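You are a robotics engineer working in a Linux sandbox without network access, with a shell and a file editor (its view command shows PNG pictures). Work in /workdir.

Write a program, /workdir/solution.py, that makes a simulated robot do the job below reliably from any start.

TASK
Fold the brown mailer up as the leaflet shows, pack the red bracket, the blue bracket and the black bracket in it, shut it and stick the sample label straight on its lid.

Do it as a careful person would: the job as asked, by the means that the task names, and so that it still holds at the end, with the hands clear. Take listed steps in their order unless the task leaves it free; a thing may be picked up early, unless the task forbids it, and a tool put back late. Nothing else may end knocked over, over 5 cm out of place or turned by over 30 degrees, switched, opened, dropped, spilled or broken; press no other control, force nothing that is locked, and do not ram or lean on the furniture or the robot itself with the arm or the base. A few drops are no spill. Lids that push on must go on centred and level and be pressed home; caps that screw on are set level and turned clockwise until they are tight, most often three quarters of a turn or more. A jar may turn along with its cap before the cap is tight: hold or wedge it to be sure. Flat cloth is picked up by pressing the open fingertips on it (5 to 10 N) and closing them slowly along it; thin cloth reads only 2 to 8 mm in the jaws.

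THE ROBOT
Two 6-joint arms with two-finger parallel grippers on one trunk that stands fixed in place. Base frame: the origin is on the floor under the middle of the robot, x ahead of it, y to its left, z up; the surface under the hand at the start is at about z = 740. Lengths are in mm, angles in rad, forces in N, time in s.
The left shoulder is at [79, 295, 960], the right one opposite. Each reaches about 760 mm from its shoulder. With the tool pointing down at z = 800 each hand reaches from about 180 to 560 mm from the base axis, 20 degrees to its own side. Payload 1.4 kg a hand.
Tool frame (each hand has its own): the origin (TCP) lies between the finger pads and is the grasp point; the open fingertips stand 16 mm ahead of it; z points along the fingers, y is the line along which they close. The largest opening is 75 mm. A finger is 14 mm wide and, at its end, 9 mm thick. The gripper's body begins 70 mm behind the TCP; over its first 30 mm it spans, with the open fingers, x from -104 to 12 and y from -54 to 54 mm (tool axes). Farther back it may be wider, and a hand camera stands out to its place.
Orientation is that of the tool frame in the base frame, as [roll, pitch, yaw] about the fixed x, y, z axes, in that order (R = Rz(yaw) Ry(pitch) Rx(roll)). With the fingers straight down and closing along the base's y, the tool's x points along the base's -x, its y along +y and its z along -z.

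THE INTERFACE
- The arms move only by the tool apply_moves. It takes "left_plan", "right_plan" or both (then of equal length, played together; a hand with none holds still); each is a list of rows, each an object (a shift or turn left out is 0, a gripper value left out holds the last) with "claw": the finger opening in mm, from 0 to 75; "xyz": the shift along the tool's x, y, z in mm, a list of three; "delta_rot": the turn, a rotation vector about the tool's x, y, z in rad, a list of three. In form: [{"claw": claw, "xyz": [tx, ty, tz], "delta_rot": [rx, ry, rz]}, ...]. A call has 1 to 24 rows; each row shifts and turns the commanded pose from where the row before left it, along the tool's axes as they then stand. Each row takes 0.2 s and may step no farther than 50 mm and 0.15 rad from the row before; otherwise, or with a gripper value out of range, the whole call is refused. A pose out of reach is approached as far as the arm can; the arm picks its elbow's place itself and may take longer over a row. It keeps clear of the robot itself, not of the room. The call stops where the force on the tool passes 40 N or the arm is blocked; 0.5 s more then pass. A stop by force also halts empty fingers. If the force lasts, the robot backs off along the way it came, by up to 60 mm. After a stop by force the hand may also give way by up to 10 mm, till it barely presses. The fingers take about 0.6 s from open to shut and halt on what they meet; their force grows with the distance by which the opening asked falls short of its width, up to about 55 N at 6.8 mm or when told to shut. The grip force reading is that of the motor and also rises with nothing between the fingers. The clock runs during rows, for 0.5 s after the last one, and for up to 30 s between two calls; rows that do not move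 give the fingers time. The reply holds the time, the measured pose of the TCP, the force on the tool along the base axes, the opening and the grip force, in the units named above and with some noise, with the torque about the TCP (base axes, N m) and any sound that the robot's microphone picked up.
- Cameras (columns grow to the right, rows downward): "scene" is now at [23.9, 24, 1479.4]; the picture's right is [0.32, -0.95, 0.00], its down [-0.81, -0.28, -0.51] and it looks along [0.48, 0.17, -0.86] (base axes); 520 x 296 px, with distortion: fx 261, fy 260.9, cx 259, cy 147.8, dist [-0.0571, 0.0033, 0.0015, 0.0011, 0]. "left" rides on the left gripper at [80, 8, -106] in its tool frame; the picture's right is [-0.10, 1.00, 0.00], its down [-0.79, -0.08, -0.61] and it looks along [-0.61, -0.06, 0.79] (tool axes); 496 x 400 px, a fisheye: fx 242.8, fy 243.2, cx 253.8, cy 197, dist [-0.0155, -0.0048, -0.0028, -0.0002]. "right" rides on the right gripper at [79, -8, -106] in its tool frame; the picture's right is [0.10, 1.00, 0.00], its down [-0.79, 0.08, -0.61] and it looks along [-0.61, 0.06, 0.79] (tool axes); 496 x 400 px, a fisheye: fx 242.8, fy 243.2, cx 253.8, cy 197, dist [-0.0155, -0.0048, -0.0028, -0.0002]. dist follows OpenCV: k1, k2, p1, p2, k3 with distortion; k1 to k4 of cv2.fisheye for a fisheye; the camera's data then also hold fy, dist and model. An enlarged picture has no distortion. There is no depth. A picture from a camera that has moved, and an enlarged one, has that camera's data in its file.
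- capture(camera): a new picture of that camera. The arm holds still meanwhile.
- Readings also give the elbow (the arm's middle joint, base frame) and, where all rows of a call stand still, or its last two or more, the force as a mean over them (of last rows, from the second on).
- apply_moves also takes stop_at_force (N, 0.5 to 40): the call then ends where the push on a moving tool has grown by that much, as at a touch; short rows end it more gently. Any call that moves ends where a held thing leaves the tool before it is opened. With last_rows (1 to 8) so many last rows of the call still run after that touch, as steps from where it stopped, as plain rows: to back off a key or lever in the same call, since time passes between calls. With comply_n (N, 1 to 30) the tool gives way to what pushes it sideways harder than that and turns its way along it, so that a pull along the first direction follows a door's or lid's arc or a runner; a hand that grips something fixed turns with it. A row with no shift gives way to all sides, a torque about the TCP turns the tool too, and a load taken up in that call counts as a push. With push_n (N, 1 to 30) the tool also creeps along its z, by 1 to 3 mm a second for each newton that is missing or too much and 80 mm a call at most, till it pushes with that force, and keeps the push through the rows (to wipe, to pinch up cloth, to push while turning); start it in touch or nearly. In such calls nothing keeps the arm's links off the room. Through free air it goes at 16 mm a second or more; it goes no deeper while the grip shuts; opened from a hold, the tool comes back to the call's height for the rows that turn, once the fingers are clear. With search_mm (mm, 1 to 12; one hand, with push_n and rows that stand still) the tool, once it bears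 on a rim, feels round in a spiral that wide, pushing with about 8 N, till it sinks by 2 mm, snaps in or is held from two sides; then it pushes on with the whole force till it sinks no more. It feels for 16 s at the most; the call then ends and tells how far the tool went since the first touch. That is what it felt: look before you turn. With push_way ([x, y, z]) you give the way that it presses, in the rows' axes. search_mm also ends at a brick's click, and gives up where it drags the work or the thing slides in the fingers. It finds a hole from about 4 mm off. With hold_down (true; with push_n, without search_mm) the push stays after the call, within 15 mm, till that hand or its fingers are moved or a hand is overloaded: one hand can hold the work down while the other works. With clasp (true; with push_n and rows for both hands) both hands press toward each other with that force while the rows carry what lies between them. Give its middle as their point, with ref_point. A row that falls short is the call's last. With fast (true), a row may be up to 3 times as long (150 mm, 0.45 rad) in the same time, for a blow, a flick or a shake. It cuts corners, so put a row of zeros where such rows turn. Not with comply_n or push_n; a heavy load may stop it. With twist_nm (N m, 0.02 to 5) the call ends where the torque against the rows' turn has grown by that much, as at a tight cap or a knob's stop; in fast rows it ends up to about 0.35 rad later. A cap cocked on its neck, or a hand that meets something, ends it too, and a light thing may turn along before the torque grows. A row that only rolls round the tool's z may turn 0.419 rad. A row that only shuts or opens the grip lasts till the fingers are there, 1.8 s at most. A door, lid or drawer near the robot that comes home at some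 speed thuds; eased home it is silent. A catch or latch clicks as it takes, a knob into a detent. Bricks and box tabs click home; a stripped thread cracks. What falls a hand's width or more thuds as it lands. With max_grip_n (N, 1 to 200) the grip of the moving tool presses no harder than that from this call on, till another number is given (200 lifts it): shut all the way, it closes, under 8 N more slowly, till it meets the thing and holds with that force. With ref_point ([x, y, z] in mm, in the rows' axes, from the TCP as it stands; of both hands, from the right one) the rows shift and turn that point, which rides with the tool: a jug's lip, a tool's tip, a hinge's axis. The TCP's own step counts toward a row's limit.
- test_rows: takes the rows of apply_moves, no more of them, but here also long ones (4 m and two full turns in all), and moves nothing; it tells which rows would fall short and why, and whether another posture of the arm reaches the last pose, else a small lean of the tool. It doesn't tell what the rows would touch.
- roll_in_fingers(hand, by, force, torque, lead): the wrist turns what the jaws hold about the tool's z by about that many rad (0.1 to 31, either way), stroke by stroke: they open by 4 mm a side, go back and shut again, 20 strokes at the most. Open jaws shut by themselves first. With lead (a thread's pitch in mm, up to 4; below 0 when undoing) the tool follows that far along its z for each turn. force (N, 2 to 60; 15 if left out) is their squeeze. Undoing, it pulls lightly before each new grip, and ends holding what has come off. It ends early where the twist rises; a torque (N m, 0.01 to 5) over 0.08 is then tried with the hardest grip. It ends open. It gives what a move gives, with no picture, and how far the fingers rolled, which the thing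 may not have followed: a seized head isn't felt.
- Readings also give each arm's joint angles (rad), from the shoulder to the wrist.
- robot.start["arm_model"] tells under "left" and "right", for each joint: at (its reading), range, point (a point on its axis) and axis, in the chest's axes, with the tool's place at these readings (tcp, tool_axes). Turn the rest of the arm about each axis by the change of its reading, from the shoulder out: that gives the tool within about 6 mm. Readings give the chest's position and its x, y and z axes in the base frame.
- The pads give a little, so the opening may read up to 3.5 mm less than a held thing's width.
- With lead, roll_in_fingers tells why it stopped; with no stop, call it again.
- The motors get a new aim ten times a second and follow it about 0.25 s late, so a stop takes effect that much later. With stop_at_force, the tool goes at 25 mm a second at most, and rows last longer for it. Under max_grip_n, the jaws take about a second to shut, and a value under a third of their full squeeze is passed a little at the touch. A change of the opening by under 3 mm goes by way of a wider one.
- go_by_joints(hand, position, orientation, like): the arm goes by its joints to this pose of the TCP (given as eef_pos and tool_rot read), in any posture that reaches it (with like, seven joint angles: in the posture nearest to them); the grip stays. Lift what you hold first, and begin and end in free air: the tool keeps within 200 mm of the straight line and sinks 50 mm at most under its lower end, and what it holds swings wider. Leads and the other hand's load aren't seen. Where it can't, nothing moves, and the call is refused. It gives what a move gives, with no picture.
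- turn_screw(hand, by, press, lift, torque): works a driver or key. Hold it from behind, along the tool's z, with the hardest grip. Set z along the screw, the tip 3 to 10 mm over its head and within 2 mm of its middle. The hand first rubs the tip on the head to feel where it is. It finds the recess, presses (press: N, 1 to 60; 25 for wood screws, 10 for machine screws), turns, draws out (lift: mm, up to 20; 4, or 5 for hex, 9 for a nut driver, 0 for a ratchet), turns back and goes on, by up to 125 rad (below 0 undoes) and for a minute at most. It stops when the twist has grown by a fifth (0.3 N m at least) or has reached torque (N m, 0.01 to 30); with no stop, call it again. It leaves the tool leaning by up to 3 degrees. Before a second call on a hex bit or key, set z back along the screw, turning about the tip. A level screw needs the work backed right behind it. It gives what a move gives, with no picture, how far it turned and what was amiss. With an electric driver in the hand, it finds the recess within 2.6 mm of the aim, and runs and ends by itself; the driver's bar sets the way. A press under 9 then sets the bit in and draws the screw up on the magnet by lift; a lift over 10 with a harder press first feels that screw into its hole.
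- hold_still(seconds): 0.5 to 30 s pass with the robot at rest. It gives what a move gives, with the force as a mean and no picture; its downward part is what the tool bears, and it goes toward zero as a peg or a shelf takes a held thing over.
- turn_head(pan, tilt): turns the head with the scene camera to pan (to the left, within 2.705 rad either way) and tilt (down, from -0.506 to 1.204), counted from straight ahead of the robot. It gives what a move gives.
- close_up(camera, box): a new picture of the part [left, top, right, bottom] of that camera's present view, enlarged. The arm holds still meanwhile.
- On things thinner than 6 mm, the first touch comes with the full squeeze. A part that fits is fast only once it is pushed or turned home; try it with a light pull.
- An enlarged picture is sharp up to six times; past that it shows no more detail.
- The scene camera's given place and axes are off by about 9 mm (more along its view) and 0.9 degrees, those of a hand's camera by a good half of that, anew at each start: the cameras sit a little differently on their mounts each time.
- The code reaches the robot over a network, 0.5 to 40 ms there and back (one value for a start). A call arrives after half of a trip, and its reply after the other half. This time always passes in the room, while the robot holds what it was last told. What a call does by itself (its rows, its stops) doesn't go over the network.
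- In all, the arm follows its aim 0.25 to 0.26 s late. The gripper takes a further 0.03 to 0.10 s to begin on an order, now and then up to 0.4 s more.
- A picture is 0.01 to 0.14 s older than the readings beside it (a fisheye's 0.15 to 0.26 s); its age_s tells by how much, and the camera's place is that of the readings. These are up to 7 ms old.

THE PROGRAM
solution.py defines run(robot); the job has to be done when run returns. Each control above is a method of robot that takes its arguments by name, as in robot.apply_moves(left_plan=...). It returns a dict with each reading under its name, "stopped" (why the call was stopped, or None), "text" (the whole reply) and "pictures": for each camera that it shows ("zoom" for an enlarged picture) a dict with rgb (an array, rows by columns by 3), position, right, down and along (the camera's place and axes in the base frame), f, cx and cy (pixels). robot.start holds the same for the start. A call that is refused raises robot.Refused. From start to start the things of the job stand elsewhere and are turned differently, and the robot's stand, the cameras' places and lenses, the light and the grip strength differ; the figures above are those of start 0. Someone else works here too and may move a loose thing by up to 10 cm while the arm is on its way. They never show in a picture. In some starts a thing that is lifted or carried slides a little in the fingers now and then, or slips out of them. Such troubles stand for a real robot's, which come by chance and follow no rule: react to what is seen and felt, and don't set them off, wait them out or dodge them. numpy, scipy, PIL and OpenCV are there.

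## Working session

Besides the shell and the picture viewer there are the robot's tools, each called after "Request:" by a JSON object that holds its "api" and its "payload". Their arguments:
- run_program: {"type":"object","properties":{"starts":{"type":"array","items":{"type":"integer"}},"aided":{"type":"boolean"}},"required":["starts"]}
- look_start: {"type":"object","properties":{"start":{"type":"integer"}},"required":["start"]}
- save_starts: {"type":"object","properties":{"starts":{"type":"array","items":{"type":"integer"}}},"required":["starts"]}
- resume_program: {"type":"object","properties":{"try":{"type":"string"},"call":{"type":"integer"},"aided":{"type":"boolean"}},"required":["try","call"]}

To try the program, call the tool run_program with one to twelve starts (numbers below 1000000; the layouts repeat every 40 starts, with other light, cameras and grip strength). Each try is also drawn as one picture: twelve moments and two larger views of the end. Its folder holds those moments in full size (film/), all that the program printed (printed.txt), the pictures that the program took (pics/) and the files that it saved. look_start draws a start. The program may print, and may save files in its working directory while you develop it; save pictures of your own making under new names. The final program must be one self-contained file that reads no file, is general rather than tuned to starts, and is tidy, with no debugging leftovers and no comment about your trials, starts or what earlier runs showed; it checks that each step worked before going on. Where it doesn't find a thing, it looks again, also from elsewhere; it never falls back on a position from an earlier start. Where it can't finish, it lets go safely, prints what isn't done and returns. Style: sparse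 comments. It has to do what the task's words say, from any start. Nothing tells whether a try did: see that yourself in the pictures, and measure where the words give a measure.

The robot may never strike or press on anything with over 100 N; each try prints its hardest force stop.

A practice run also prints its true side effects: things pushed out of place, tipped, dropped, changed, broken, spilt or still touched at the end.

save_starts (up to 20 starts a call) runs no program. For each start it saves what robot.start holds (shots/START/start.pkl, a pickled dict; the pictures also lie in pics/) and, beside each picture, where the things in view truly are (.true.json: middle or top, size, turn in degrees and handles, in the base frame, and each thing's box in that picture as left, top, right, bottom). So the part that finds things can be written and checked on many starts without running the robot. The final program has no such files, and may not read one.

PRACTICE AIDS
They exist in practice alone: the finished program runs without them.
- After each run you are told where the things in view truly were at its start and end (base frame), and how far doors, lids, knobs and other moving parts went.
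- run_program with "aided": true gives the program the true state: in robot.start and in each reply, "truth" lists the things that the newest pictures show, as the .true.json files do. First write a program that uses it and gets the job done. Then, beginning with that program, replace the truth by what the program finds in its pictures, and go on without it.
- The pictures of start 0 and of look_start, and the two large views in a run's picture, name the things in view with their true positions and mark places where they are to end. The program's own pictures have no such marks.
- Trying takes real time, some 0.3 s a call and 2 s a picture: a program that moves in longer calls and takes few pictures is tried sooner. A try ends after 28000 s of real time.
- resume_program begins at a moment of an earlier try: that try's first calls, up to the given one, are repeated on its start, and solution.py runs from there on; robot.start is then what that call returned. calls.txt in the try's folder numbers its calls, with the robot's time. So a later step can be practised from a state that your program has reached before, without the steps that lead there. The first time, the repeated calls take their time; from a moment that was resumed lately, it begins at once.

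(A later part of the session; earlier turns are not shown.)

```bash
cd /workdir; cat src/n_job.py | sed -n 420,1013p
```

```text
    # ------------------------------------------------------------ the front and back walls

    def pry_front(self):
        rig, ways = self.rig, self.approach(lambda: [prying(self.box, hand) for hand in HANDS])
        hand, k, rest = ways.hand, ways.way, self.box.angles["front"]
        arm, press, span = rig[hand], -20 * Z, 12 + WALL * np.cos(rad(rest))
        claw = min(75, span + 8)
        first = ways.pose(-2, claw)[k]
        self.enter(hand, (shifted(first, Z * (10 + WALL * np.sin(rad(rest)))), claw))
        rig.go(hand, [first, (first, claw, press)], 4)
        claw = span - 5
        rig.grip(hand, claw)
        arm.contact = ways.heel[k]
        for angle in range(6, int(ways.roll[k]) + 1, 4):
            if arm.squeeze < 7.5:
                claw -= 3.3
                if claw < 42:
                    break
                rig.grip(hand, claw)
            rig.go(hand, (ways.pose(angle, arm.width + 4)[k], claw, press))
        rig.wait(6)
        rig.go(hand, (arm.aim, claw, press / 2), rest=0)
        rig.go(hand, (ways.pose(angle, 75)[k], 75, press / 2), 3)
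        arm.contact = TIP
        rig.go(hand, [arm.aim, shifted(arm.aim, Z * 20), shifted(ways.pose(angle / 2, 75)[k], Z * 60)], 12, 0.1, 0)
        self.expect({"front": max(rest, 0.55 * angle + rest / 2)})

    def hoist_front(self, ways):
        hand, holder = ways.hand, other(ways.hand)
        pinned = self.pin(lambda: wall_pin(self.box, holder), self.postures(ways))
        legs = self.approach(lambda: [hoisting(self.box, hand)]).legs
        self.enter(hand, legs[1])
        self.braced(hand, legs[2:-3], 5, 1)
        self.rig.wait(5)
        self.braced(hand, legs[-3:], 8, 0)
        self.expect({"front": 60}, 30)
        self.unpin(holder, pinned)

    def lift_front(self):
        """Once the wall is off the bench, a finger gets under it; failing room for that, a finger walks it up."""
        box = self.box
        if box.angles["front"] <= 17:
            return self.pry_front()
        if self.choose([scooping(box, hand) for hand in HANDS]).room > 2:
            return self.haul(self.find_place([front_work(box)], [back_work(box)]))
        ways = self.choose([hoisting(box, hand).helped(wall_pin(box, other(hand)), slice(1, 7, 2)) for hand in HANDS])
        return self.hoist_front(ways) if ways.room - self.dislike(box.pose) > -4 else self.pry_front()

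    def set_front(self):
        rig, hand = self.rig, self.make_room(front_work(self.box))
        pinned = self.pin(lambda: wall_pin(self.box, other(hand)), self.postures(sweeping(self.box, hand)))
        legs = self.approach(lambda: [sweeping(self.box, hand)]).legs
        self.enter(hand, legs[1])
        rig.go(hand, legs[2:-1] + [(legs[-1][0], 0, legs[-2][2])])
        rig.press(hand, legs[-1])
        rig.wait(8)
        rig.go(hand, [leg[0] for leg in legs[:2:-1] + legs[1::-1]], 8, 0.1, 0)
        self.expect({"front": 85})
        self.unpin(other(hand), pinned)

    def take_ear(self, hand, drift):
        """Grips a back ear; while it lies flat, the other hand tilts the blank for that. Gives the legs to come."""
        holder, box = other(hand), self.box
        if box.angles["back"] < 30:
            legs = self.approach(lambda: [heeling(self.box, hand)], self.postures(levering(box, hand, drift))[:2]).legs
            self.take(holder, legs[1], "front wall")
            self.rig.go(holder, legs[2], 10, 0.06)
            with self.as_if(heeled(self.box, hand)) as box:
                legs = self.approach(lambda: [levering(box, hand, drift)], look=lambda _: None).legs
                self.take(hand, legs[1], "back ear")
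                self.drop(holder, 30, 55)
                self.park(holder)
        else:
            legs = self.approach(lambda: [levering(self.box, hand, drift)]).legs
            self.take(hand, legs[1], "back ear")
        return legs[2:-1]

    def set_back(self):
        rig, drift = self.rig, DRIFTS[self.make_room(back_work(self.box))]
        hand, helper = "right", "left"
        legs = self.take_ear(hand, drift)
        raising, holding, relaxing = legs[:-7], legs[-7:-3], legs[-3:]
        self.expect({"back": 85, hand + " back ear": -5})
        rig.go(hand, raising, 8, 0.06)
        lag = (rig[hand].pose - rig[hand].aim)[:3, 3] * (1, 1, 0)
        self.box = self.box.moved(shifted(self.box.pose @ drift, lag))
        try:
            with self.as_if(pitched(self.box, *RAISE[-1][:2])) as box:
                mate = np.r_[posture(rig[hand]), postures(rig[hand], holding)]
                legs = self.approach(lambda: [crushing(box, helper)], mate, lambda _: None).legs
                self.enter(helper, legs[1])
                rig.move(6, 0.06, **{hand: holding[:3], helper: legs[2:4] + [(legs[4][0], 0, legs[3][2])]})
                rig.press(helper, legs[4])
                rig.wait(8)
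                rig.move(6, 0.06, **{hand: holding[3], helper: legs[5]})
                rig.go(helper, legs[6], 12, rest=0)
                self.park(helper)
        finally:
            if not rig[helper].push.any():
                rig.go(hand, relaxing, 8, 0.06)
        self.drop(hand, 24, 50)

    # ------------------------------------------------------------ the sides

    def tuck_ear(self, side, name):
        legs = self.approach(lambda: [tucking(self.box, side, name)]).legs
        self.enter(side, legs[1])
        self.rig.go(side, legs[2:])
        self.rig.wait(6)
        self.rig.go(side, [leg[0] for leg in legs[-2:-5:-1]] + [backed(legs[-4][0], 60)], 8, 0.1, 0)
        self.expect({name: 82})
        self.observe(side)

    def tuck_ears(self, side):
        work, *later = side_works(self.box, side)
        self.make_room(work, later)
        pin = side_pin(self.box, other(side))
        mate = [self.postures(tucking(self.box, side, name).part(k).helped(pin)) for name in EARS[side] for k in (0, -1)]
        pinned = self.pin(lambda: side_pin(self.box, other(side)), np.concatenate(mate))
        for name in EARS[side] * 2:
            if self.box.angles[name] < 62:
                self.tuck_ear(side, name)
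        self.unpin(other(side), pinned)

    def braced(self, hand, legs, step, rest):
        """Legs against whose push the other hand, which pins the mailer, leans. If that stops an arm, more gently."""
        pin = self.rig[other(hand)]
        hold, grip, weight = pin.aim, pin.claw, pin.push * Z
        for share in (1, 0.8, 0.6):
            pushing = [(pose, claw, share * push) for pose, claw, push in legs]
            leaning = [(hold, grip, weight - push * (0.85, 0.85, 0)) for _, _, push in pushing]
            with suppress(Stopped):
                return self.rig.move(step, 0.07, rest, **{hand: pushing, pin.hand: leaning})
            legs = legs[np.argmin([gap(leg[0], self.rig[hand].pose)[0] for leg in legs]):]
        raise Stopped("the %s arm is held up" % hand)

    def curl(self, side, manner):
        legs, arm = self.approach(lambda: [curling(self.box, side, *manner)]).legs, self.rig[side]
        self.enter(side, legs[1])
        self.rig.go(side, legs[2])
        for leg in legs[3:6]:
            self.braced(side, [leg], 5, 2)
            if (at(arm.pose, TIP) - at(leg[0], TIP)) @ self.box.pose[:3, 0] * SIDES[side] < -17:
                self.braced(side, [(pose, arm.claw, 0 * Z) for pose in (arm.pose, shifted(arm.pose, Z * 70))], 10, 0)
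                self.expect({side + " top": 0, side + " inner": 0})
                break
        else:
            self.braced(side, legs[6:-3], 5, 1)
            self.rig.wait(5)
            self.braced(side, legs[-3:], 10, 0)
            self.expect({side + " outer": 3, side + " top": 40, side + " inner": 12})
        self.observe(side)

    def unfurl(self, side):
        legs = self.approach(lambda: [unfurling(self.box, side)]).legs
        self.enter(side, legs[1])
        self.braced(side, legs[2:6], 5, 1)
        self.rig.wait(6)
        self.braced(side, legs[6:], 8, 0)
        self.expect({side + " outer": 10, side + " top": 20, side + " inner": 30}, 30)
        self.observe(side)

    def lift(self, side):
        legs = self.approach(lambda: [lifting(self.box, side)]).legs
        self.take(side, legs[1], "inner wall")
        self.rig.go(side, legs[2:-2], 5)
        self.rig.wait(6)
        self.rig.go(side, legs[-2], 8, rest=0)
        self.drop(side, 40, 45)
        self.expect({side + " outer": 40, side + " top": 26, side + " inner": 6})
        self.observe(side)

    def furled(self, side):
        return sum(self.box.angles[name] for name in flap(side)[1:]) > 95

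    def raise_flap(self, side):
        _, work, later = side_works(self.box, side)
        self.make_room(work, [later])
        pin = partial(base_pin, hand=other(side))
        mate = np.r_[self.postures(curling(self.box, side).helped(pin(self.box))), self.postures(lifting(self.box, side))]
        pinned = self.pin(lambda: pin(self.box), mate)
        if self.furled(side):
            self.unfurl(side)
        for manner in ((4, 1), (6, 1.1), (3, 1.15), (8, 1), None):
            if sum(self.box.angles[name] for name in flap(side)) > 36:
                break
            if not manner:
                raise Failed("a side flap stays flat")
            self.curl(side, manner)
        for least in (22, 33):
            if self.box.angles[side + " outer"] < least and not self.furled(side):
                self.lift(side)
        self.unpin(other(side), pinned)

    def nudge_wall(self, side, wall):
        legs = self.approach(lambda: [nudging(self.box, side, wall)], look=lambda _: None).legs
        self.enter(side, legs[1])
        self.rig.go(side, legs[2], 4, rest=4)
        self.rig.go(side, legs[1::-1], 8, rest=0)
        self.expect({wall: 86}, 6)

    def crimp(self, side):
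        rig, arm, legs = self.rig, self.rig[side], self.approach(lambda: [crimping(self.box, side)]).legs
        self.enter(side, legs[1])
        self.expect({side + " outer": 52, side + " top": 50}, 30)
        self.braced(side, legs[2:len(UPRIGHT)], 5, 2)
        lift = Z * np.clip((at(arm.aim, TIP) - at(arm.pose, TIP))[2], -6, 8)
        upright, *pressing = [(shifted(pose, lift), 0, 1.25 * push) for pose, _, push in legs[len(UPRIGHT) - 1:-len(EASE)]]
        self.braced(side, [upright], 5, 2)
        for leg in pressing:
            self.braced(side, [leg], 4, 4)
            if np.linalg.norm(at(arm.pose, TIP) - at(leg[0], TIP)) > 20:
                break
        else:
            rig.wait(5)
        self.braced(side, legs[-len(EASE):], 8, 0)
        self.observe(side)

    def square_walls(self, side):
        for wall in ("front", "back") * (not self.locked):
            if self.box.angles[wall] < 85 and self.choose([nudging(self.box, side, wall)]).room > -3:
                self.nudge_wall(side, wall)

    def roll(self, side):
        rig, legs = self.rig, self.approach(lambda: [rolling(self.box, side)]).legs
        self.enter(side, legs[1])
        self.expect({side + " outer": 90, side + " top": 78, side + " inner": 100}, 40)
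        for leg in legs[2:len(ROLL)] + legs[len(ROLL):-len(LEAVE)] * 3:
            if self.home(side) or not rig.strive(side, leg, 5):
                break
        rig.go(side, legs[-len(LEAVE):], 8, rest=0)
        self.observe(side)

    def seat(self, side):
        legs = self.approach(lambda: [seating(self.box, side)]).legs
        self.rig.go(side, legs[1:3], 4, rest=5)
        self.rig.go(side, legs[3:], 8, rest=0)

    def home(self, side):
        """Whether both tabs of the side in hand have been heard to click into their slots."""
        self.tabs[side] += self.rig.clicks
        self.rig.clicks = 0
        return self.tabs[side] >= 2

    def rolled(self, side):
        return self.box.angles[side + " outer"] > 80 and self.box.angles[side + " inner"] > 85

    def close_side(self, side):
        self.make_room(side_works(self.box, side)[2])
        pin = partial(side_pin, hand=other(side))
        pinned = self.pin(lambda: pin(self.box), self.postures(rolling(self.box, side).helped(pin(self.box))))
        try:
            self.square_walls(side)
            if self.choose([crimping(self.box, side)]).room > -6:
                self.crimp(side)
                self.square_walls(side)
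            self.roll(side)
            self.unpin(other(side), pinned)
            for _ in range(2):
                if self.rolled(side) and not self.home(side):
                    self.seat(side)
        finally:
            if self.home(side):
                self.locked.append(side)
                self.box = locked(self.box, side)

    # ------------------------------------------------------------ the brackets

    def carry(self, colour, ends):
        """Moves a bracket to one of the poses that ends() gives."""
        def make():
            return [moving(hand, colour, self.brackets[colour], self.lies[colour], ends(), self.box.raised(), **manner)
                    for hand in HANDS for manner in MANNERS]

        rig, ways = self.rig, self.approach(make, look=self.watching(colour + " bracket", partial(self.spot, colour)))
        hand, legs, shift, before = ways.hand, ways.legs, np.eye(4), self.box.pose
        self.take(hand, legs[1], colour + " bracket")
        try:
            rig.go(hand, legs[2][0], 12)
            self.travel(hand, legs[3][0], 0, ways.but)
            if rig[hand].width > 1 and self.in_box(ways.ends[ways.way]):
                self.observe(hand)
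                shift = self.box.pose @ inv(before)
                self.travel(hand, shift @ legs[3][0], 0, ways.but)
            if rig[hand].width < 1:
                raise Failed("the %s bracket has slipped out of the fingers" % colour)
        except Failed:
            if rig[hand].width > 1:
                self.travel(hand, legs[2][0], 0, ways.but)
                rig.go(hand, legs[1][0], 8)
            raise
        self.enter(hand, shifted(shift @ legs[4][0], Z * 8))
        rig.go(hand, shift @ legs[4][0], 4)
        rig.grip(hand, max(legs[4][1], rig[hand].width + 12))
        rig.go(hand, shift @ legs[5][0], 12, rest=0)
        self.place_bracket(colour, shift @ ways.ends[ways.way], self.lies[colour])
        self.park(hand)
        self.observe()
        self.spot(colour, "scene")

    def shelve(self, colour):
        """Sets a bracket aside to the right, within easy reach."""
        spots = np.array([flat(x, y, rad(yaw)) for x in range(260, 521, 20) for y in range(-420, -59, 20) for yaw in (-90, -50)])
        corners = spread(spots, cuboid((-12, 12), (-33, 33), [30]))
        free = np.min([self.bench.distance(corners, but=[colour]), corners[..., 0].min(1) - self.bench.front + 20,
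                       np.linalg.norm(spots[:, None, :3, 3] - self.box.cloud()[::5], axis=-1).min(1) - 40], 0)
        worth = np.minimum(free, 45) - spots[:, 1, 3] / 8 - np.abs(spots[:, 0, 3] - 380) / 12 - 99 * (free < 22)
        spots = spots[np.argsort(-worth)[:6]]
        self.carry(colour, lambda: np.r_[spots, spots @ flat(0, 0, np.pi, 0)])

    def picks(self, colour):
        pose, lies = self.brackets[colour], self.lies[colour]
        choices = [moving(hand, colour, pose, lies, pose[None], NOTHING, **manner) for hand in HANDS for manner in MANNERS]
        return Beside(self.rig, self.bench.without(*self.brackets), choices, self.box.raised())

    def pack(self, colour):
        for name in list(self.brackets):
            self.spot(name, "scene")
        if not self.in_box(self.brackets[colour]):
            if not self.packed or self.dislike(self.box.pose) > 6:
                picks = [self.picks(name) for name, pose in self.brackets.items() if not self.in_box(pose)]
                self.make_room(packing_work(self.box, picks), [flap_work(self.box)])
            try:
                self.carry(colour, self.free_slots)
            except Cramped:
                self.withdraw()
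                self.shelve(colour)
        if self.in_box(self.brackets[colour]):
            self.stow(colour)

    def free_slots(self):
        return slots(self.box, max(SLOTS, key=lambda x: min([34] + [abs(x - taken) for taken in self.packed.values()])))

    def stow(self, colour):
        """A bracket in the mailer counts as packed once it is clear of where the flaps will go, or has been set anew."""
        corners = at(inv(self.box.pose) @ self.brackets[colour], np.vstack(BRACKET[self.lies[colour]]))
        if (corners[:, 1].min() < -48 or np.abs(corners[:, 0]).max() > 72) and self.resets.count(colour) < 2:
            self.resets.append(colour)
            self.carry(colour, self.free_slots)
        else:
            self.packed[colour] = corners[:, 0].mean()
            del self.brackets[colour]

    # ------------------------------------------------------------ the lid

    def bend(self, hand, name):
        legs = self.approach(lambda: [bending(self.box, hand, name)]).legs
        self.take(hand, legs[1], name)
        self.rig.go(hand, legs[2:6 if name == "tuck" else 5], 5, 0.08, 3)
        if name == "tuck":
            self.rig.wait(4)
        self.rig.go(hand, legs[6 if name == "tuck" else 5:-2], 5, 0.08, 0)
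        self.drop(hand, 30, 50)
        self.expect({name: 53 if name == "tuck" else 35})
        self.observe(hand)

    def fold_wing(self, hand, pinching):
        """Ends with the wing pinched against the lid. The other hand, if it holds on, takes up the push."""
        rig, name, holder = self.rig, hand + " wing", other(hand)
        if self.box.angles[name] < 20:
            self.bend(hand, name)
        legs = self.approach(lambda: [folding(self.box, hand)]).legs
        hold, claw, share = rig[holder].aim, rig[holder].claw, rig[holder].claw == 0
        self.enter(hand, legs[1])
        pinching.append(hand)
        rig.move(5, 0.1, 1, **{hand: legs[2:-1], holder: [(hold, claw, -leg[2] * share) for leg in legs[2:-1]]})
        rig.move(3, 0.1, 2, **{hand: legs[-1], holder: hold})
        rig.wait(6)
        self.expect({name: 170 if rig[hand].width < 12 else 100}, 8)

    def let_go(self, hand):
        arm = self.rig[hand]
        self.expect({hand + " wing": 103})
        self.rig.go(hand, (shifted(arm.aim, self.box.frame("lid")[:3, 2] * 27), 75), 5, rest=0)
        self.rig.go(hand, backed(arm.aim, 70), 10, rest=0)

    def tip_lid(self, hand):
        rig, legs = self.rig, self.choose([tipping(self.box, hand, self.rig[hand].aim[None])]).legs
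        poses = np.array([leg[0] for leg in legs[:4]])
        count = int(np.cumprod(leeway(rig[hand], self.bench, poses, 6) > 0).sum())
        if count > 2:
            rig.go(hand, legs[1:count], 5, rest=2)
            rig.wait(4)
            rig.go(hand, legs[4 if count == 4 else 1][0], 5, rest=0)
            self.expect({"lid": 25 if count == 4 else 15})

    def tow(self, hand):
        """The hand that pinches the lid slides the mailer to where it can be shut."""
        self.observe()
        arm, grip = self.rig[hand], Ways(hand)
        for distance in (0, 70):
            grip.add(backed(arm.aim[None], distance), 75)
        work = shutting_work(self.box.bent({hand + " wing": 103}))
        for _, needs in work.values():
            needs.insert(0, grip)

        def room(shifts):
            return leeway(arm, self.bench, shifts @ arm.aim, 6, posture(self.rig[other(hand)]))

        path = slide(self.bench, self.box, self.find_place([work], [self.label_work()]), room)[0]
        poses, free = path @ inv(self.box.pose) @ arm.aim, room(path @ inv(self.box.pose))
        count = int(np.cumprod(free > min(free[0], 4) - 4).sum())
        self.rig.go(hand, list(poses[:count]), 10, 0.06)
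        self.box = self.box.moved(path[count - 1])

    def fold_flaps(self):
        holder = self.make_room(flap_work(self.box))
        worker, pinching, holds = other(holder), [], self.box.angles[holder + " wing"] < 20
        if holds:
            legs = self.approach(lambda: [holding(self.box, holder)], self.postures(folding(self.box, worker))).legs
            self.take(holder, legs[1], "lid")
        try:
            self.fold_wing(worker, pinching)
            if holds:
                self.drop(holder, 30, 70)
            if self.box.angles["tuck"] < 40:
                self.bend(holder, "tuck")
            self.fold_wing(holder, pinching)
            self.let_go(pinching.pop(0))
            self.park(worker)
            if self.box.angles["lid"] < 12:
                self.tip_lid(holder)
            self.tow(holder)
        finally:
            for hand in pinching:
                self.let_go(hand)

    def shutting_hand(self):
        """The mailer is moved only if it must be, for its tipped lid leaves few grips."""
        work = shutting_work(self.box)
        rooms = {hand: needs[-1].choose(self.rig, self.bench).room for hand, (_, needs) in work.items()}
        hand = max(rooms, key=rooms.get)
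        if rooms[hand] - self.dislike(self.box.pose) > -4:
            return hand
        try:
            return self.make_room(work)
        except Cramped:
            self.withdraw()
            return hand

    def shut(self):
        rig, hand = self.rig, self.shutting_hand()
        stop, deeper = other(hand), min(4 * self.shuttings, 12)
        mate = self.postures(shutting(self.box, hand).helped(backing(self.box, stop)))
        ways = self.approach(lambda: [backing(self.box, stop)], mate)
        pose, claw, ahead = *ways.legs[1][:2], -self.box.pose[:3, 1]
        self.enter(stop, shifted(pose, Z * 5 - ahead * 5))
        pose = shifted(pose, ahead * 7)
        rig.go(stop, [shifted(pose, Z * 4), pose], 4)
        rig.press(stop, (pose, claw, -15 * Z))
        self.box = self.box.moved(shifted(self.box.pose, ahead * 5))
        legs = self.approach(lambda: [shutting(self.box, hand, ways.lines[ways.way], deeper)]).legs
        self.enter(hand, legs[1])
        self.shuttings += 1
        self.expect({"lid": 170 - self.box.angles["back"], "tuck": 90}, 40)
        rig.go(hand, legs[2:5], 5, rest=2)
        rig.go(hand, legs[5:8], 3, rest=2)
        rig.go(hand, legs[8:10], 3, rest=3)
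        rig.go(hand, [legs[9][0], legs[10]], 6, rest=0)
        clear = shifted(pose, Z * 5 - ahead * 15)
        rig.go(stop, [pose, clear, backed(clear, 40)], 8, rest=0)
        self.observe(hand)

    def press_lid(self):
        rig, ways = self.rig, self.approach(lambda: [pressing(self.box, hand) for hand in HANDS])
        self.enter(ways.hand, ways.legs[1])
        rig.go(ways.hand, ways.legs[2:4], 4, rest=2)
        rig.wait(6)
        rig.go(ways.hand, ways.legs[4:], 8, rest=0)
        self.expect({"lid": 181 - self.box.angles["back"]}, 10)
        self.pressed = True

    # ------------------------------------------------------------ the label

    def label_work(self):
        box, work = closed(self.box), Work(SHUT_PLACE)
        for hand, (k, place) in product(HANDS, enumerate(label_places(box))):
            ways = labelling(box, hand, self.label, place)
            picks = [(poses, claw, NOTHING, *more) for poses, claw, _, *more in ways.steps[:4]]
            good = ways.rooms(self.rig[hand], self.bench, None, picks) > 2
            if good.any():
                ways.steps = [(poses[good], *more) for poses, *more in ways.steps[4:]]
                work["%s %d" % (hand, k)] = [box], [ways]
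        return work or shutting_work(self.box)

    def lay_label(self):
        """The label clings to the lower finger, so the other hand holds its far end down while that finger draws out."""
        def make():
            return [labelling(self.box, hand, self.label, place) for hand in HANDS for place in label_places(self.box)]

        rig, ways = self.rig, self.approach(make, look=self.watching("label", self.spot_label))
        hand, helper, legs = ways.hand, other(ways.hand), ways.legs
        self.enter(hand, legs[1])
        rig.go(hand, legs[1])
        rig.grip(hand, 0, 2)
        rig.go(hand, legs[2:4], 5)
        self.travel(hand, legs[4][0], 0, ways.but, True)
        if self.sight_label("scene", self.label[:3, 3]) is not None:
            raise Failed("the label has stayed on its feeder")
        self.laid = inv(self.box.pose) @ ways.place
        rig.go(hand, legs[5], 5, rest=2)
        fingers, mate = at(rig[hand].pose, hand_points(14)), postures(rig[hand], legs[5:])
        dab = self.approach(lambda: [dabbing(helper, ways.place, [FAR_END], fingers)], mate, lambda _: None).legs
        rig.go(helper, [dab[1], (dab[1][0], 0, -6 * Z)], 5, rest=2)
        rig.go(hand, legs[6], 3, rest=2)
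        rig.go(hand, legs[7:9], 4, rest=2)
        rig.go(hand, legs[9], 12, rest=0)
        rig.go(helper, [dab[1][0], dab[0], shifted(dab[0][0], Z * 20)], rest=0)
        self.park(hand, helper)

    def smooth_label(self):
        rig, place = self.rig, self.box.pose @ self.laid
        spots = [(0, 6), (0, -12), (0, -30), (-20, -30), (20, -30), (20, 28), (-20, 28)]
        ways = self.approach(lambda: [dabbing(hand, place, spots) for hand in HANDS], look=lambda _: None)
        for above, (pose, _, _) in zip(ways.legs[::2], ways.legs[1::2]):
            rig.go(ways.hand, [above, pose, (pose, 0, -5 * Z)], 8, rest=2)
            rig.go(ways.hand, [pose, above], 8, rest=0)
        self.park(ways.hand)
        self.observe()
        if self.label_on_lid() is None:
            raise Failed("the label isn't to be seen on the lid")
        self.labelled = True

    # ------------------------------------------------------------ the whole

    def pending(self):
        """The next thing to do, in words, and the step that does it."""
        angles = self.box.angles
        if not self.locked and max(angles[name] for names in EARS.values() for name in names) < 40:
            if angles["front"] < 42:
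                return "raise the front wall", self.lift_front
            if angles["front"] < 79:
                return "set the front wall upright", self.set_front
            if angles["back"] < 79:
                return "set the back wall upright", self.set_back
        for side in SIDES:
            if side not in self.locked:
                raised = angles[side + " outer"] > 20
                if min(angles[name] for name in EARS[side]) < (45 if raised else 58) and not self.rolled(side):
                    return "tuck the %s ears in" % side, partial(self.tuck_ears, side)
                if not raised:
                    return "raise the %s flap" % side, partial(self.raise_flap, side)
                return "roll the %s wall over" % side, partial(self.close_side, side)
        if self.brackets:
            colour = min(self.brackets, key=lambda c: (not self.in_box(self.brackets[c]), self.brackets[c][0, 3]))
            return "pack the %s bracket" % colour, partial(self.pack, colour)
        if angles["back"] + angles["lid"] < 155:
            if angles["lid"] < 45 and (min(angles["left wing"], angles["right wing"]) < 84 or angles["tuck"] < 35):
                return "fold the wings and the tuck", self.fold_flaps
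            return "shut the lid", self.shut
        if not self.pressed or angles["back"] + angles["lid"] < 176:
            return "press the lid home", self.press_lid
        if self.laid is None:
            return "lay the label on the lid", self.lay_label
        if not self.labelled:
            return "press the label on", self.smooth_label
        return None, None

    def undone(self):
        stages = {"fold the mailer up": len(self.locked) == 2, "pack the brackets": len(self.packed) == len(BRACKETS),
                  "shut the lid": self.pressed, "stick the label on": self.labelled}
        return [what for what, done in stages.items() if not done]

    def work(self):
        tries = {}
        while True:
            what, step = self.pending()
            tries[what] = tries.get(what, 0) + 1
            if what is None:
                return
            if tries[what] > (16 if step == self.lift_front else 6):
                raise Failed("couldn't " + what)
            try:
                step()
                self.park(*HANDS)
            except self.troubles as trouble:
                print("While trying to %s: %s" % (what, trouble))
                if isinstance(trouble, Cramped):
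                    self.shunned.append(self.box.pose)
                self.doubt = dict.fromkeys(self.box.angles, 25)
                self.withdraw()
            self.observe()


def run(robot):
    job = Job(robot)
    try:
        job.get_ready()
        job.observe()
        job.work()
    except job.troubles as trouble:
        print("Giving up: %s. Not done: %s." % (trouble, ", ".join(job.undone())))
        if job.box:
            job.withdraw()
```

```bash
cd /workdir; cat src/g_ways.py | sed -n 1,400p
```

```text
# ---------------------------------------------------------------- attitudes and contacts

def attitude(camera, toward=0, tilt=0):
    """Fingers down with the camera standing out to one bearing, then pointed toward another (degrees)."""
    return tipped(Z, toward) @ tipped(-Y, tilt) @ tipped(Z, np.subtract(camera, toward) - 180) @ DOWN


def options(*values):
    """Every combination of the values, as one array for each of them."""
    return vec(*product(*values)).T


def attitudes(cameras, towards, tilts):
    return attitude(*vec(*[(c, a, t) for c in cameras for t in tilts for a in (towards if t else [0])]).T)


ATTITUDES = attitudes(range(0, 360, 18), range(0, 360, 20), (0, 12, 23, 33, 43))
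STEEPNESS = (1 + ATTITUDES[:, 2, 2]) * 4
LEVEL = np.concatenate([attitudes((a, a + 180), [a], (8, 18, 26, 34, 42)) for a in range(0, 360, 15)])


def xyz(x, y, z):
    return np.stack(np.broadcast_arrays(x, y, z), -1).astype(float)


def tip_at(r, point, tip=TIP):
    """Poses with these attitudes that have a point of the tool at a point."""
    return stack(r, point - (r @ tip[..., None])[..., 0])


def tip_corners(r, claw):
    return vec(*[(x, s * (claw / 2 + y), 16) for x in (-6, 8) for y in (0, 9) for s in (-1, 1)]) @ r.swapaxes(-1, -2)


def touching(r, claw, point, push):
    """Poses with the fingertips centred on a point as they come up to it along push."""
    tips = tip_corners(r, claw)
    middle = tips.mean(-2)
    return stack(r, point - middle - push * ((tips - middle[..., None, :]) @ push).max(-1)[..., None])


def standing(r, claw, point, push=0 * Z):
    """As touching, but with the fingertips' lowest corner at the point's height."""
    poses = touching(r, claw, point, push)
    poses[..., 2, 3] = point[..., 2] - tip_corners(r, claw)[..., 2].min(-1)
    return poses


def on_edge(r, point, y):
    """Poses with the lower end of a fingertip's edge, at the tool's y, on a point."""
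    return tip_at(r, point, xyz(np.where(r[..., 2, 0] > 0.05, -6, np.where(r[..., 2, 0] < -0.05, 8, 1)), y, 16))


def gripping(panel, point, slant=0, flip=1):
    """Poses with the tips closed on a point of a panel's frame, slanted in its plane toward its y."""
    r = tipped(Z, slant) @ np.c_[-Y, Z, -X] @ tipped(Z, 90 - 90 * np.asarray(flip))
    return panel @ tip_at(r, point)


def toward(r, direction):
    """+1 where the tool's y has a part along a direction, else -1."""
    return np.sign(r[..., 1] @ direction)


# ---------------------------------------------------------------- ways to raise the front and back walls

WALL = LID_Y - WALL_Y
SPRING = 0.58  # the share of a fold that a crease keeps


def prying(box, hand):
    """One finger stands on the base while the other presses on the front wall's edge and rolls up with it."""
    rolls = (14,) if box.angles["front"] < 4 else (18, 22, 26, 30, 34)
    x, slant, camera, roll = options((-66, -44, 44, 66), (-28, -14, 0, 14, 28), (0, 180), rolls)
    ways = Ways(hand, np.abs(slant) / 7 + np.abs(x) / 40 - roll / 3)
    upright = tipped(Y, slant) @ attitude(camera)

    def pose(angle, claw):
        return box.pose @ on_edge(tipped(-X, angle) @ upright, xyz(x, 21 - WALL_Y, CARD),
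                                  toward(upright, Y) * (claw / 2 + 9))

    ways.pose, ways.roll, ways.heel = pose, roll, xyz(1, toward(upright, Y) * 42, 16)
    ways.add(shifted(pose(0, 75), Z * 40), 75)
    for angle, claw in ((0, 75), (roll / 2, 64), (roll, 56)):
        ways.add(pose(angle, claw), claw)
    return ways


def scooping(box, hand):
    """One finger slips under the raised front wall; the jaws shut and swing it upright."""
    tilts = [t for t in (44, 36, 28, 20, 12, 4) if 55 <= t + box.angles["front"] <= 98] or [44]
    x, slant, camera, tilt = options((-68, -52, -36, 36, 52, 68), (-40, -27, -14, 0, 14, 27, 40), (0, 180), tilts)
    ways = Ways(hand, np.abs(slant) / 7 + np.abs(x) / 40 + (max(tilts) - tilt) / 6)
    upright = tipped(Y, slant) @ attitude(camera)
    r, angle = tipped(X, tilt) @ upright, rad(box.angles["front"])
    low = np.maximum(9 * np.sin(rad(tilt)), WALL * np.sin(angle) - 22)
    y = -WALL_Y - WALL * np.cos(angle) + (WALL * np.sin(angle) - low) * np.tan(rad(tilt))
    for out, back, claw in ((11, 60, 30), (11, 14, 30), (10, 0, 30), (-1, 0, 30), (-1, 0, 8)):
        ways.add(box.pose @ backed(on_edge(r, xyz(x, y - out, low), -toward(upright, Y) * claw / 2), back), claw)
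    for lean in (tilt, tilt / 2, 0 * tilt):
        point = xyz(x, -WALL_Y, MID) + (WALL - 16) * xyz(0, -np.sin(rad(lean)), np.cos(rad(lean)))
        ways.add(box.pose @ tip_at(tipped(X, lean) @ upright, point), 0)
    return ways


def hoisting(box, hand):
    """One finger's pad walks the raised front wall's edge up and over."""
    x, slant, camera, lean = options((66, 44, 24), (-28, -14, 0, 14, 28), (0, 180), (0, 10))
    ways, start = Ways(hand, np.abs(slant) / 7 + lean / 5), box.angles["front"]
    r = tipped(-X, lean) @ tipped(Y, slant) @ attitude(camera)
    for angle, out, up, force in ((start, 9, 45, 0), (start, 9, 0, 0), (start, 0, 0, 5), (45, 0, 0, 6), (65, 0, 0, 6),
                                  (85, 0, 0, 5), (112, 0, 0, 6), (80, 0, 0, 0), (50, 12, 0, 0), (50, 12, 45, 0)):
        point = xyz(SIDES[hand] * x, -WALL_Y - WALL * np.cos(rad(angle)) - out, max(WALL * np.sin(rad(angle)) - 17, 3) + up)
        ways.add(box.pose @ on_edge(r, point, -toward(r, Y) * 37.5), 75, push=box.pose[:3, 1] * force)
    return ways


def pinning(box, hand, spots, claw, folds, inward):
    """The open fingertips press the mailer to the bench, with the hand as far to its own side as may be."""
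    s = SIDES[hand]
    poses = np.concatenate([standing(LEVEL, claw, vec(s * x, y, CARD)) for x, y in spots])
    tips = np.abs(spread(poses, xyz(1, (-claw / 2 - 5, claw / 2 + 5), 16))).max(1)
    poses = poses[(tips[:, 0] < max(x for x, _ in spots) + 30) & (tips[:, 1] < 46 + 25 * (box.angles["back"] < 20))]
    aside = (s * spread(poses, hand_points(claw))[..., 0]).min(1)
    poses, aside = poses[aside > -40], aside[aside > -40]
    ways = Ways(hand, (s * poses[:, 0, 3] * inward - np.minimum(aside, 90) * 0.5) / 3)
    cloud = np.concatenate([box.bent(angles).raised() for angles in [{}] + folds])
    ways.add(box.pose @ backed(poses, 40), claw, cloud)
    ways.add(box.pose @ poses, claw, cloud, push=-14 * Z)
    return ways


def sweeping(box, hand):
    """The closed fingers push the front wall over toward the base."""
    ways, start = Weave(hand, STEEPNESS), box.angles["front"]
    rest, r = box.raised(chain("front")), box.pose[:3, :3] @ ATTITUDES
    for k, angle in enumerate([start] * 3 + [a for a in (70, 90, 110, 125, 137) if a > start + 10] + [147]):
        bent = box.bent({"front": angle})
        push, own = bent.frame("front")[:3, 2], bent.cloud(chain("front"))
        point = at(bent.frame("front"), (43, SIDES[hand] * 22, -MID))
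        poses, near = touching(r, 0, point - push * 12 * (k < 2), push), np.linalg.norm(own - point, axis=1) < 35
        ways.add(backed(poses, 50 * (k == 0)), 0, np.r_[rest, own[~near] + push * 4], own[near],
                 17 * unit(push - Z) if angle == 147 else push * np.clip(0.5 * k - 1, 0, 2))
    return ways


def carrying(box, hand, name="front"):
    """A grip on a standing wall from above."""
    y, slant, flip = options((-58, -28, 28, 58), (-40, -22, 0, 22, 40), (1, -1))
    ways = Ways(hand, np.abs(slant) / 10 + np.abs(y) / 20)
    poses, rest = gripping(box.frame(name), xyz(38, y, 0), slant, flip), box.cloud(but=[name])
    ways.add(backed(poses, 45), 26, rest)
    ways.add(poses, 26, rest)
    return ways


def heeled(box, side, angle=15):
    """The blank tilted about its far rear rim, so that the back ear on one side stands off the bench."""
    s = SIDES[side]
    return box.moved(box.pose @ hinge(vec(-s * END_X, 50.8, 0), unit([0.4 * s, 0.92, 0]), -s * rad(angle)))


def heeling(box, side):
    ways = carrying(box, other(side))
    poses = ways.steps[1][0]
    tilted = heeled(box, side)
    poses = tilted.pose @ inv(box.pose) @ poses
    ways.add(poses, 0)
    ways.add(backed(poses, 55), 30)
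    ways.cost = ways.cost + SIDES[side] * (inv(box.pose) @ ways.steps[1][0])[:, 0, 3] / 15
    return ways


# The back wall's fold, the base's pitch, the held ear's fold, and the push downward.
RAISE = ((0, 25, 0, 0), (30, 25, 0, 0), (60, 22, 0, 0), (90, 17, 0, 0), (110, 15, 0, 0), (124, 12, 0, 0))
CRUSH = ((135, 6, -10, 1), (142, 2, -22, 2), (149, 0, -32, 3), (130, 8, -20, 0))
RELAX = ((115, 14, -18, 0), (100, 14, -14, 0), (86, 10, -10, 0))


def pitched(box, back, pitch, drift=np.eye(4)):
    """The blank as the back wall is levered up. Once its lid is off the bench, it may be drawn farther back."""
    pose = box.pose @ blend(np.eye(4), drift, min(back / 80, 1))
    return box.bent({"back": back}).moved(pose @ hinge(vec(0, -WALL_Y, 0), X, rad(pitch)))


def levering(box, side, drift):
    """The flat back ear is the handle by which the back wall is folded against the bench."""
    s, ear = SIDES[side], side + " back ear"
    slant, = options((22, 25, 28, 32))
    ways = Ways(side, np.abs(slant - 28) / 3)

    def grip(state, angle):
        return gripping(state.bent({ear: angle}).frame(ear), vec(29, 16 * s, 0), slant * s, s)

    first = grip(heeled(box, side), 12) if box.angles["back"] < 30 else grip(box, box.angles[ear])
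    ways.add(backed(first, 60), 60)
    ways.add(first, 60)
    for back, pitch, angle, force in tuple(row for row in RAISE if row[0] > box.angles["back"] - 5) + CRUSH + RELAX:
        ways.add(grip(pitched(box, back, pitch, drift), angle), 0, push=-Z * force)
    ways.add(backed(ways.steps[-1][0], 50), 24)
    return ways


def crushing(box, hand):
    """The closed fingers bear down on the back wall while the other hand holds it folded over."""
    r = box.pose[:3, :3] @ attitudes(range(0, 360, 24), range(0, 360, 45), (0, 14, 28))
    ways = Ways(hand, (1 + r[:, 2, 2]) * 12)
    for (back, pitch, *_), force, off in zip(RAISE[-1:] * 2 + CRUSH + CRUSH[-1:], (0, 0, 3, 8, 14, 0, 0), (50, 4, 0, 0, 0, 4, 50)):
        bent = pitched(box, back, pitch)
        push, wall = bent.frame("back")[:3, 2], bent.cloud(["back"])
        point = at(bent.frame("back"), (41, -SIDES[hand] * 30, -MID)) + off * unit(Z - push)
        ways.add(touching(r, 0, point, push), 0, bent.raised(["back"]), wall, force * unit(push - Z))
    return ways


# ---------------------------------------------------------------- ways to close a side

def tucking(box, side, name, last=143):
    """The closed fingers sweep an ear in, low above the base."""
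    ways, start = Weave(side, STEEPNESS), box.angles[name]
    rest, r = box.raised([name]), box.pose[:3, :3] @ ATTITUDES
    for k, angle in enumerate([start] * 3 + [a for a in (30, 60, 90, 115, 132) if a > start + 10] + [last]):
        bent = box.bent({name: angle})
        push, own = unit(bent.frame(name)[:3, 2] * (1, 1, 0)), bent.cloud([name])
        point = at(bent.frame(name), (np.interp(angle, (0, 60), (43, 39)), 0, -MID))
        point[2] = TABLE + np.interp(angle, (100, 135), (12, 6))
        poses = standing(r, 0, point - push * 8 * (k < 2), push)
        ways.add(backed(poses, 50 * (k == 0)), 0, np.r_[rest, own[own[:, 2] > point[2] + 30] + push * 4], own,
                 push * min(0.3 * k, 1.2) * (k > 1))
    return ways


EARS = {side: [side + " front ear", side + " back ear"] for side in SIDES}


def flap(side):
    return chain(side + " outer")


# The trailing finger's place (x, z), the opening, the push inward, and whether it bears down.
CURL = ((228, 22, 75, 0, 0), (226, -1, 75, 0, 0), (225, 0, 75, 0, 1), (208, 0, 75, 4.5, 1), (212, 0, 75, 9, 1),
        (211, 16, 75, 8.5, 0), (205, 31, 75, 7.5, 0), (194, 44, 66, 6, 0), (178, 52, 50, 3.5, 0), (160, 54, 32, 2, 0),
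        (142, 48, 26, 1.5, 0), (175, 52, 55, 0, 0), (197, 54, 72, 0, 0), (200, 100, 72, 0, 0))


def curling(box, side, weight=4, vigour=1):
    """One finger's pad walks the side flap's end up and in, which breaks its upper creases."""
    s = SIDES[side]
    lean, = options((15, 24, 33))
    ways, r = Ways(side, lean / 6), tipped(X, lean) @ tipped(Y, s * 5) @ attitude(-90)
    inward, rest = -s * box.pose[:3, 0], box.raised(flap(side))
    for x, z, claw, force, down in CURL:
        ways.add(box.pose @ tip_at(r, vec(s * x, -3, z), vec(8, toward(r[0], s * X) * claw / 2, 16)), claw,
                 rest if x > 170 else NOTHING, push=inward * force * vigour - Z * down * weight)
    return ways


def unfurling(box, side):
    """The closed fingers get under a side flap that has curled in too far, and sweep it open."""
    s = SIDES[side]
    lean, = options((15, 24, 33))
    ways, r = Ways(side, lean / 6), tipped(X, lean) @ tipped(Y, s * 5) @ attitude(-90)
    for x, z, out, down in ((58, 110, 0, 0), (58, 56, 0, 0), (104, 52, 1, 0), (150, 38, 3, 2), (175, 26, 3, 5),
                            (190, 14, 2, 6), (200, 40, 0, 0), (225, 60, 0, 0), (225, 110, 0, 0)):
        ways.add(box.pose @ standing(r, 0, vec(s * x, -3, z)), 0, box.raised(flap(side) + EARS[side]),
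                 push=s * box.pose[:3, 0] * out - Z * down)
    return ways


def lifting(box, side):
    """A grip on the inner wall lifts the outer one, which breaks its crease."""
    s = SIDES[side]
    slant, = options((20, 30, 40))
    ways, inward = Ways(side, np.abs(slant - 28) / 4), -s * box.pose[:3, 0]

    def grip(outer, slope):
        bent = box.bent({side + " outer": outer, side + " top": slope - outer - 3, side + " inner": 3})
        return gripping(bent.frame(side + " inner"), vec(30, -5 * s, 0), -slant * s, s)

    start, slope = box.angles[side + " outer"], np.clip(sum(box.angles[name] for name in flap(side)), 50, 80)
    ways.add(backed(grip(start, slope), 50), 45)
    ways.add(grip(start, slope), 45)
    for outer, slope in ((max(20, start), 64), (max(40, start), 68), (60, 74), (72, 80)):
        ways.add(grip(outer, slope), 0, push=3 * (Z * np.cos(rad(outer)) + inward * np.sin(rad(outer))))
    ways.add(grip(40, 66), 0)
    ways.add(backed(grip(40, 66), 45), 40)
    return ways


def nudging(box, side, wall):
    """The closed fingers push a leaning wall upright from outside; the back wall by a wing of its lid."""
    s, start = SIDES[side], box.angles[wall]
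    name, spot, past = ("front", (43, s * 60, -MID), 3) if wall == "front" else (side + " wing", (36, s * 6, -MID), 8)
    ways, r = Weave(side, STEEPNESS), box.pose[:3, :3] @ ATTITUDES
    for angle, back, ahead, force in ((start, 50, -14, 0), (start, 0, -14, 0), (94, 0, past, 1)):
        bent = box.bent({wall: angle})
        push, point, cloud = bent.frame(name)[:3, 2], at(bent.frame(name), spot), bent.raised()
        near = np.linalg.norm(cloud - point, axis=1) < 40
        poses = backed(touching(r, 0, point + push * ahead, push), back)
        ways.add(poses, 0, cloud[~near] + push * max(ahead, 0), cloud[near] + push * max(ahead, 0), push * force)
    return ways


# The trailing finger's place (x, z), the opening, the leans outward and forward, the pushes inward and down.
UPRIGHT = ((198, 95, 0, 36, 20, 0, 0), (198, 20, 0, 36, 20, 0, 0), (172, 16, 0, 38, 18, 0, 0),
           (143, 16, 0, 42, 15, 0.5, 0), (128, 30, 0, 42, 15, 1, 0), (113, 39, 0, 42, 15, 1.5, 0),
           (101, 43, 0, 42, 18, 2.5, 0), (101, 54, 0, 42, 18, 2.5, 0), (96, 65, 0, 42, 18, 2.5, 0))
CRIMP = ((92, 64, 0, 42, 18, 5.5, 5), (90, 63, 0, 28, 22, 5.5, 9), (89, 62, 0, 14, 26, 5, 13), (88, 61, 0, 4, 28, 3, 16))
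EASE = ((92, 66, 0, 8, 28, 0, 0), (125, 80, 0, 20, 25, 0, 0), (175, 90, 0, 34, 20, 0, 0))
ROLL = ((230, 70, 70, 42, 20, 0, 0), (230, 23, 70, 42, 20, 0, 0), (200, 22, 70, 42, 18, 0, 0),
        (165, 22, 70, 42, 15, 0.5, 0), (137, 28, 64, 42, 15, 0.5, 0), (112, 42, 54, 42, 15, 0.5, 0),
        (96, 44, 52, 42, 18, 0.5, 0), (96, 44, 50, 30, 22, 0.5, 0), (96, 44, 50, 18, 28, 0.5, 1),
        (96, 40, 47, 8, 30, 0.5, 2), (96, 33, 41, 3, 30, 0.5, 3), (96, 24, 31, 2, 30, 0.5, 2),
        (96, 13, 24, 0, 30, 0.5, 1))
CLICK = ((97, 9, 11, -4, 30, 0, 0), (99, 12, 24, -2, 30, 0, 0), (99, 30, 24, -3, 30, 0, 0), (99, 30, 12, -6, 30, 0, 0),
         (97, 14, 12, -6, 30, 0, 8), (99, 12, 24, -2, 30, 0, 0))
LEAVE = ((104, 22, 60, 0, 30, 0, 0), (108, 84, 60, 0, 30, 0, 0))


def clamping(box, side):
    """A light grip on a finished side wall."""
    s = SIDES[side]
    y, slant, flip = options((-36, -24, -8, 8), (12, 18, 24, 30, 36, 44), (1, -1))
    ways, wall = Ways(side, np.abs(y) / 12 + slant / 24), flap(side) + EARS[side]
    poses = box.pose @ tip_at(tipped(X, slant) @ attitude(-90 * flip), xyz(s * 90, y, 20))
    ways.add(backed(poses, 60), 30, box.raised(wall))
    ways.add(poses, 30, box.raised(wall))
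    ways.grip = 6.5
    return ways


def seating(box, side):
    """The closed fingertips press on the top of a rolled wall."""
    forward, lean = options((10, 20, 30, 40), (0, 12))
    ways, s = Ways(side, forward / 10 + lean / 4), SIDES[side]
    poses = box.pose @ standing(tipped(X, forward) @ tipped(Y, s * lean) @ attitude(-90), 0, vec(s * 90, -6, 61))
    for up, force in ((30, 0), (0, 0), (0, 16), (0, 0), (30, 0)):
        ways.add(shifted(poses, Z * up), 0, box.raised(flap(side) + EARS[side]), push=-Z * force)
    return ways


def over_side(box, side, rows):
    s = SIDES[side]
    extra, = options((0, 5, 10))
    ways = Ways(side, extra / 3)
    for x, z, claw, lean, forward, force, down in rows:
        r = tipped(X, forward + extra) @ tipped(Y, s * lean) @ attitude(-90)
        y = -np.tan(rad(30)) * max(z - 44, 0) * (x < 200)
        ways.add(box.pose @ tip_at(r, vec(s * x, y, z), vec(8, toward(r[0], s * X) * claw / 2, 16)), claw,
                 push=-s * box.pose[:3, 0] * force - Z * down)
    return ways


def crimping(box, side):
    """The closed fingertips stand the outer wall up and iron its narrow top down, so that this crease is the softer."""
    beyond = np.abs(at(inv(box.pose), box.cloud(flap(side)))[:, 0]).max() + 18
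    return over_side(box, side, [(max(x, beyond), *more) for x, *more in UPRIGHT[:2]] + [*UPRIGHT[2:], *CRIMP, *EASE])


def rolling(box, side):
    """One finger raises the outer wall while the other rolls the inner wall over it."""
    return over_side(box, side, ROLL + CLICK + LEAVE)


# ---------------------------------------------------------------- ways to fold and shut the lid

def lid_attitudes(box, side, slant, swing, flip):
    """Fingers pointing inward along the lid's plane and closing across it."""
    s = SIDES[side]
    r = gripping(np.eye(4), 0 * X, -s * (90 - slant), flip)[:, :3, :3]
    return box.frame("lid")[:3, :3] @ r @ tipped(X, swing * flip)


def holding(box, side):
    """A pinch on the lid and its flat wing."""
    slant, flip = options((0, 15, 30, 45, 60), (1, -1))
    ways, rest = Ways(side), box.cloud(but=[side + " wing", "lid"])
    poses = tip_at(lid_attitudes(box, side, slant, 0 * slant, flip),
                   at(box.frame("lid"), (38, -SIDES[side] * (WING_X - 12), 0)))
    ways.add(backed(poses, 70), 40, box.cloud())
    ways.add(poses, 40, rest)
    return ways


def bending(box, side, name):
    """A grip on a wing or on the tuck turns it on its crease."""
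    s = SIDES[side]
    if name == "tuck":
        spot, slant, flip = options(range(3), (0, 20, 35, 50, 65, 80, 90), (1, -1))
        point, slant, angles = vec((30, 52, 0), (24, 62, 0), (34, 30, 0))[spot.astype(int)] * (1, -s, 1), -s * slant, (30, 55, 75, 95, 75, 55)
    else:
        y, slant, flip = options((-10, 0, 8), (0, 15, 30, 45, 60), (1, -1))
        point, slant, angles = xyz(24, y * s, 0), s * slant, (20, 42, 65, 42)
    ways, rest = Ways(side), box.cloud(but=[name])
    poses = [gripping(box.bent({name: a}).frame(name), point, slant, flip) for a in (box.angles[name], *angles)]
    ways.add(backed(poses[0], 50), 30, rest)
    ways.add(poses[0], 30, rest)
    for pose in poses[1:]:
```

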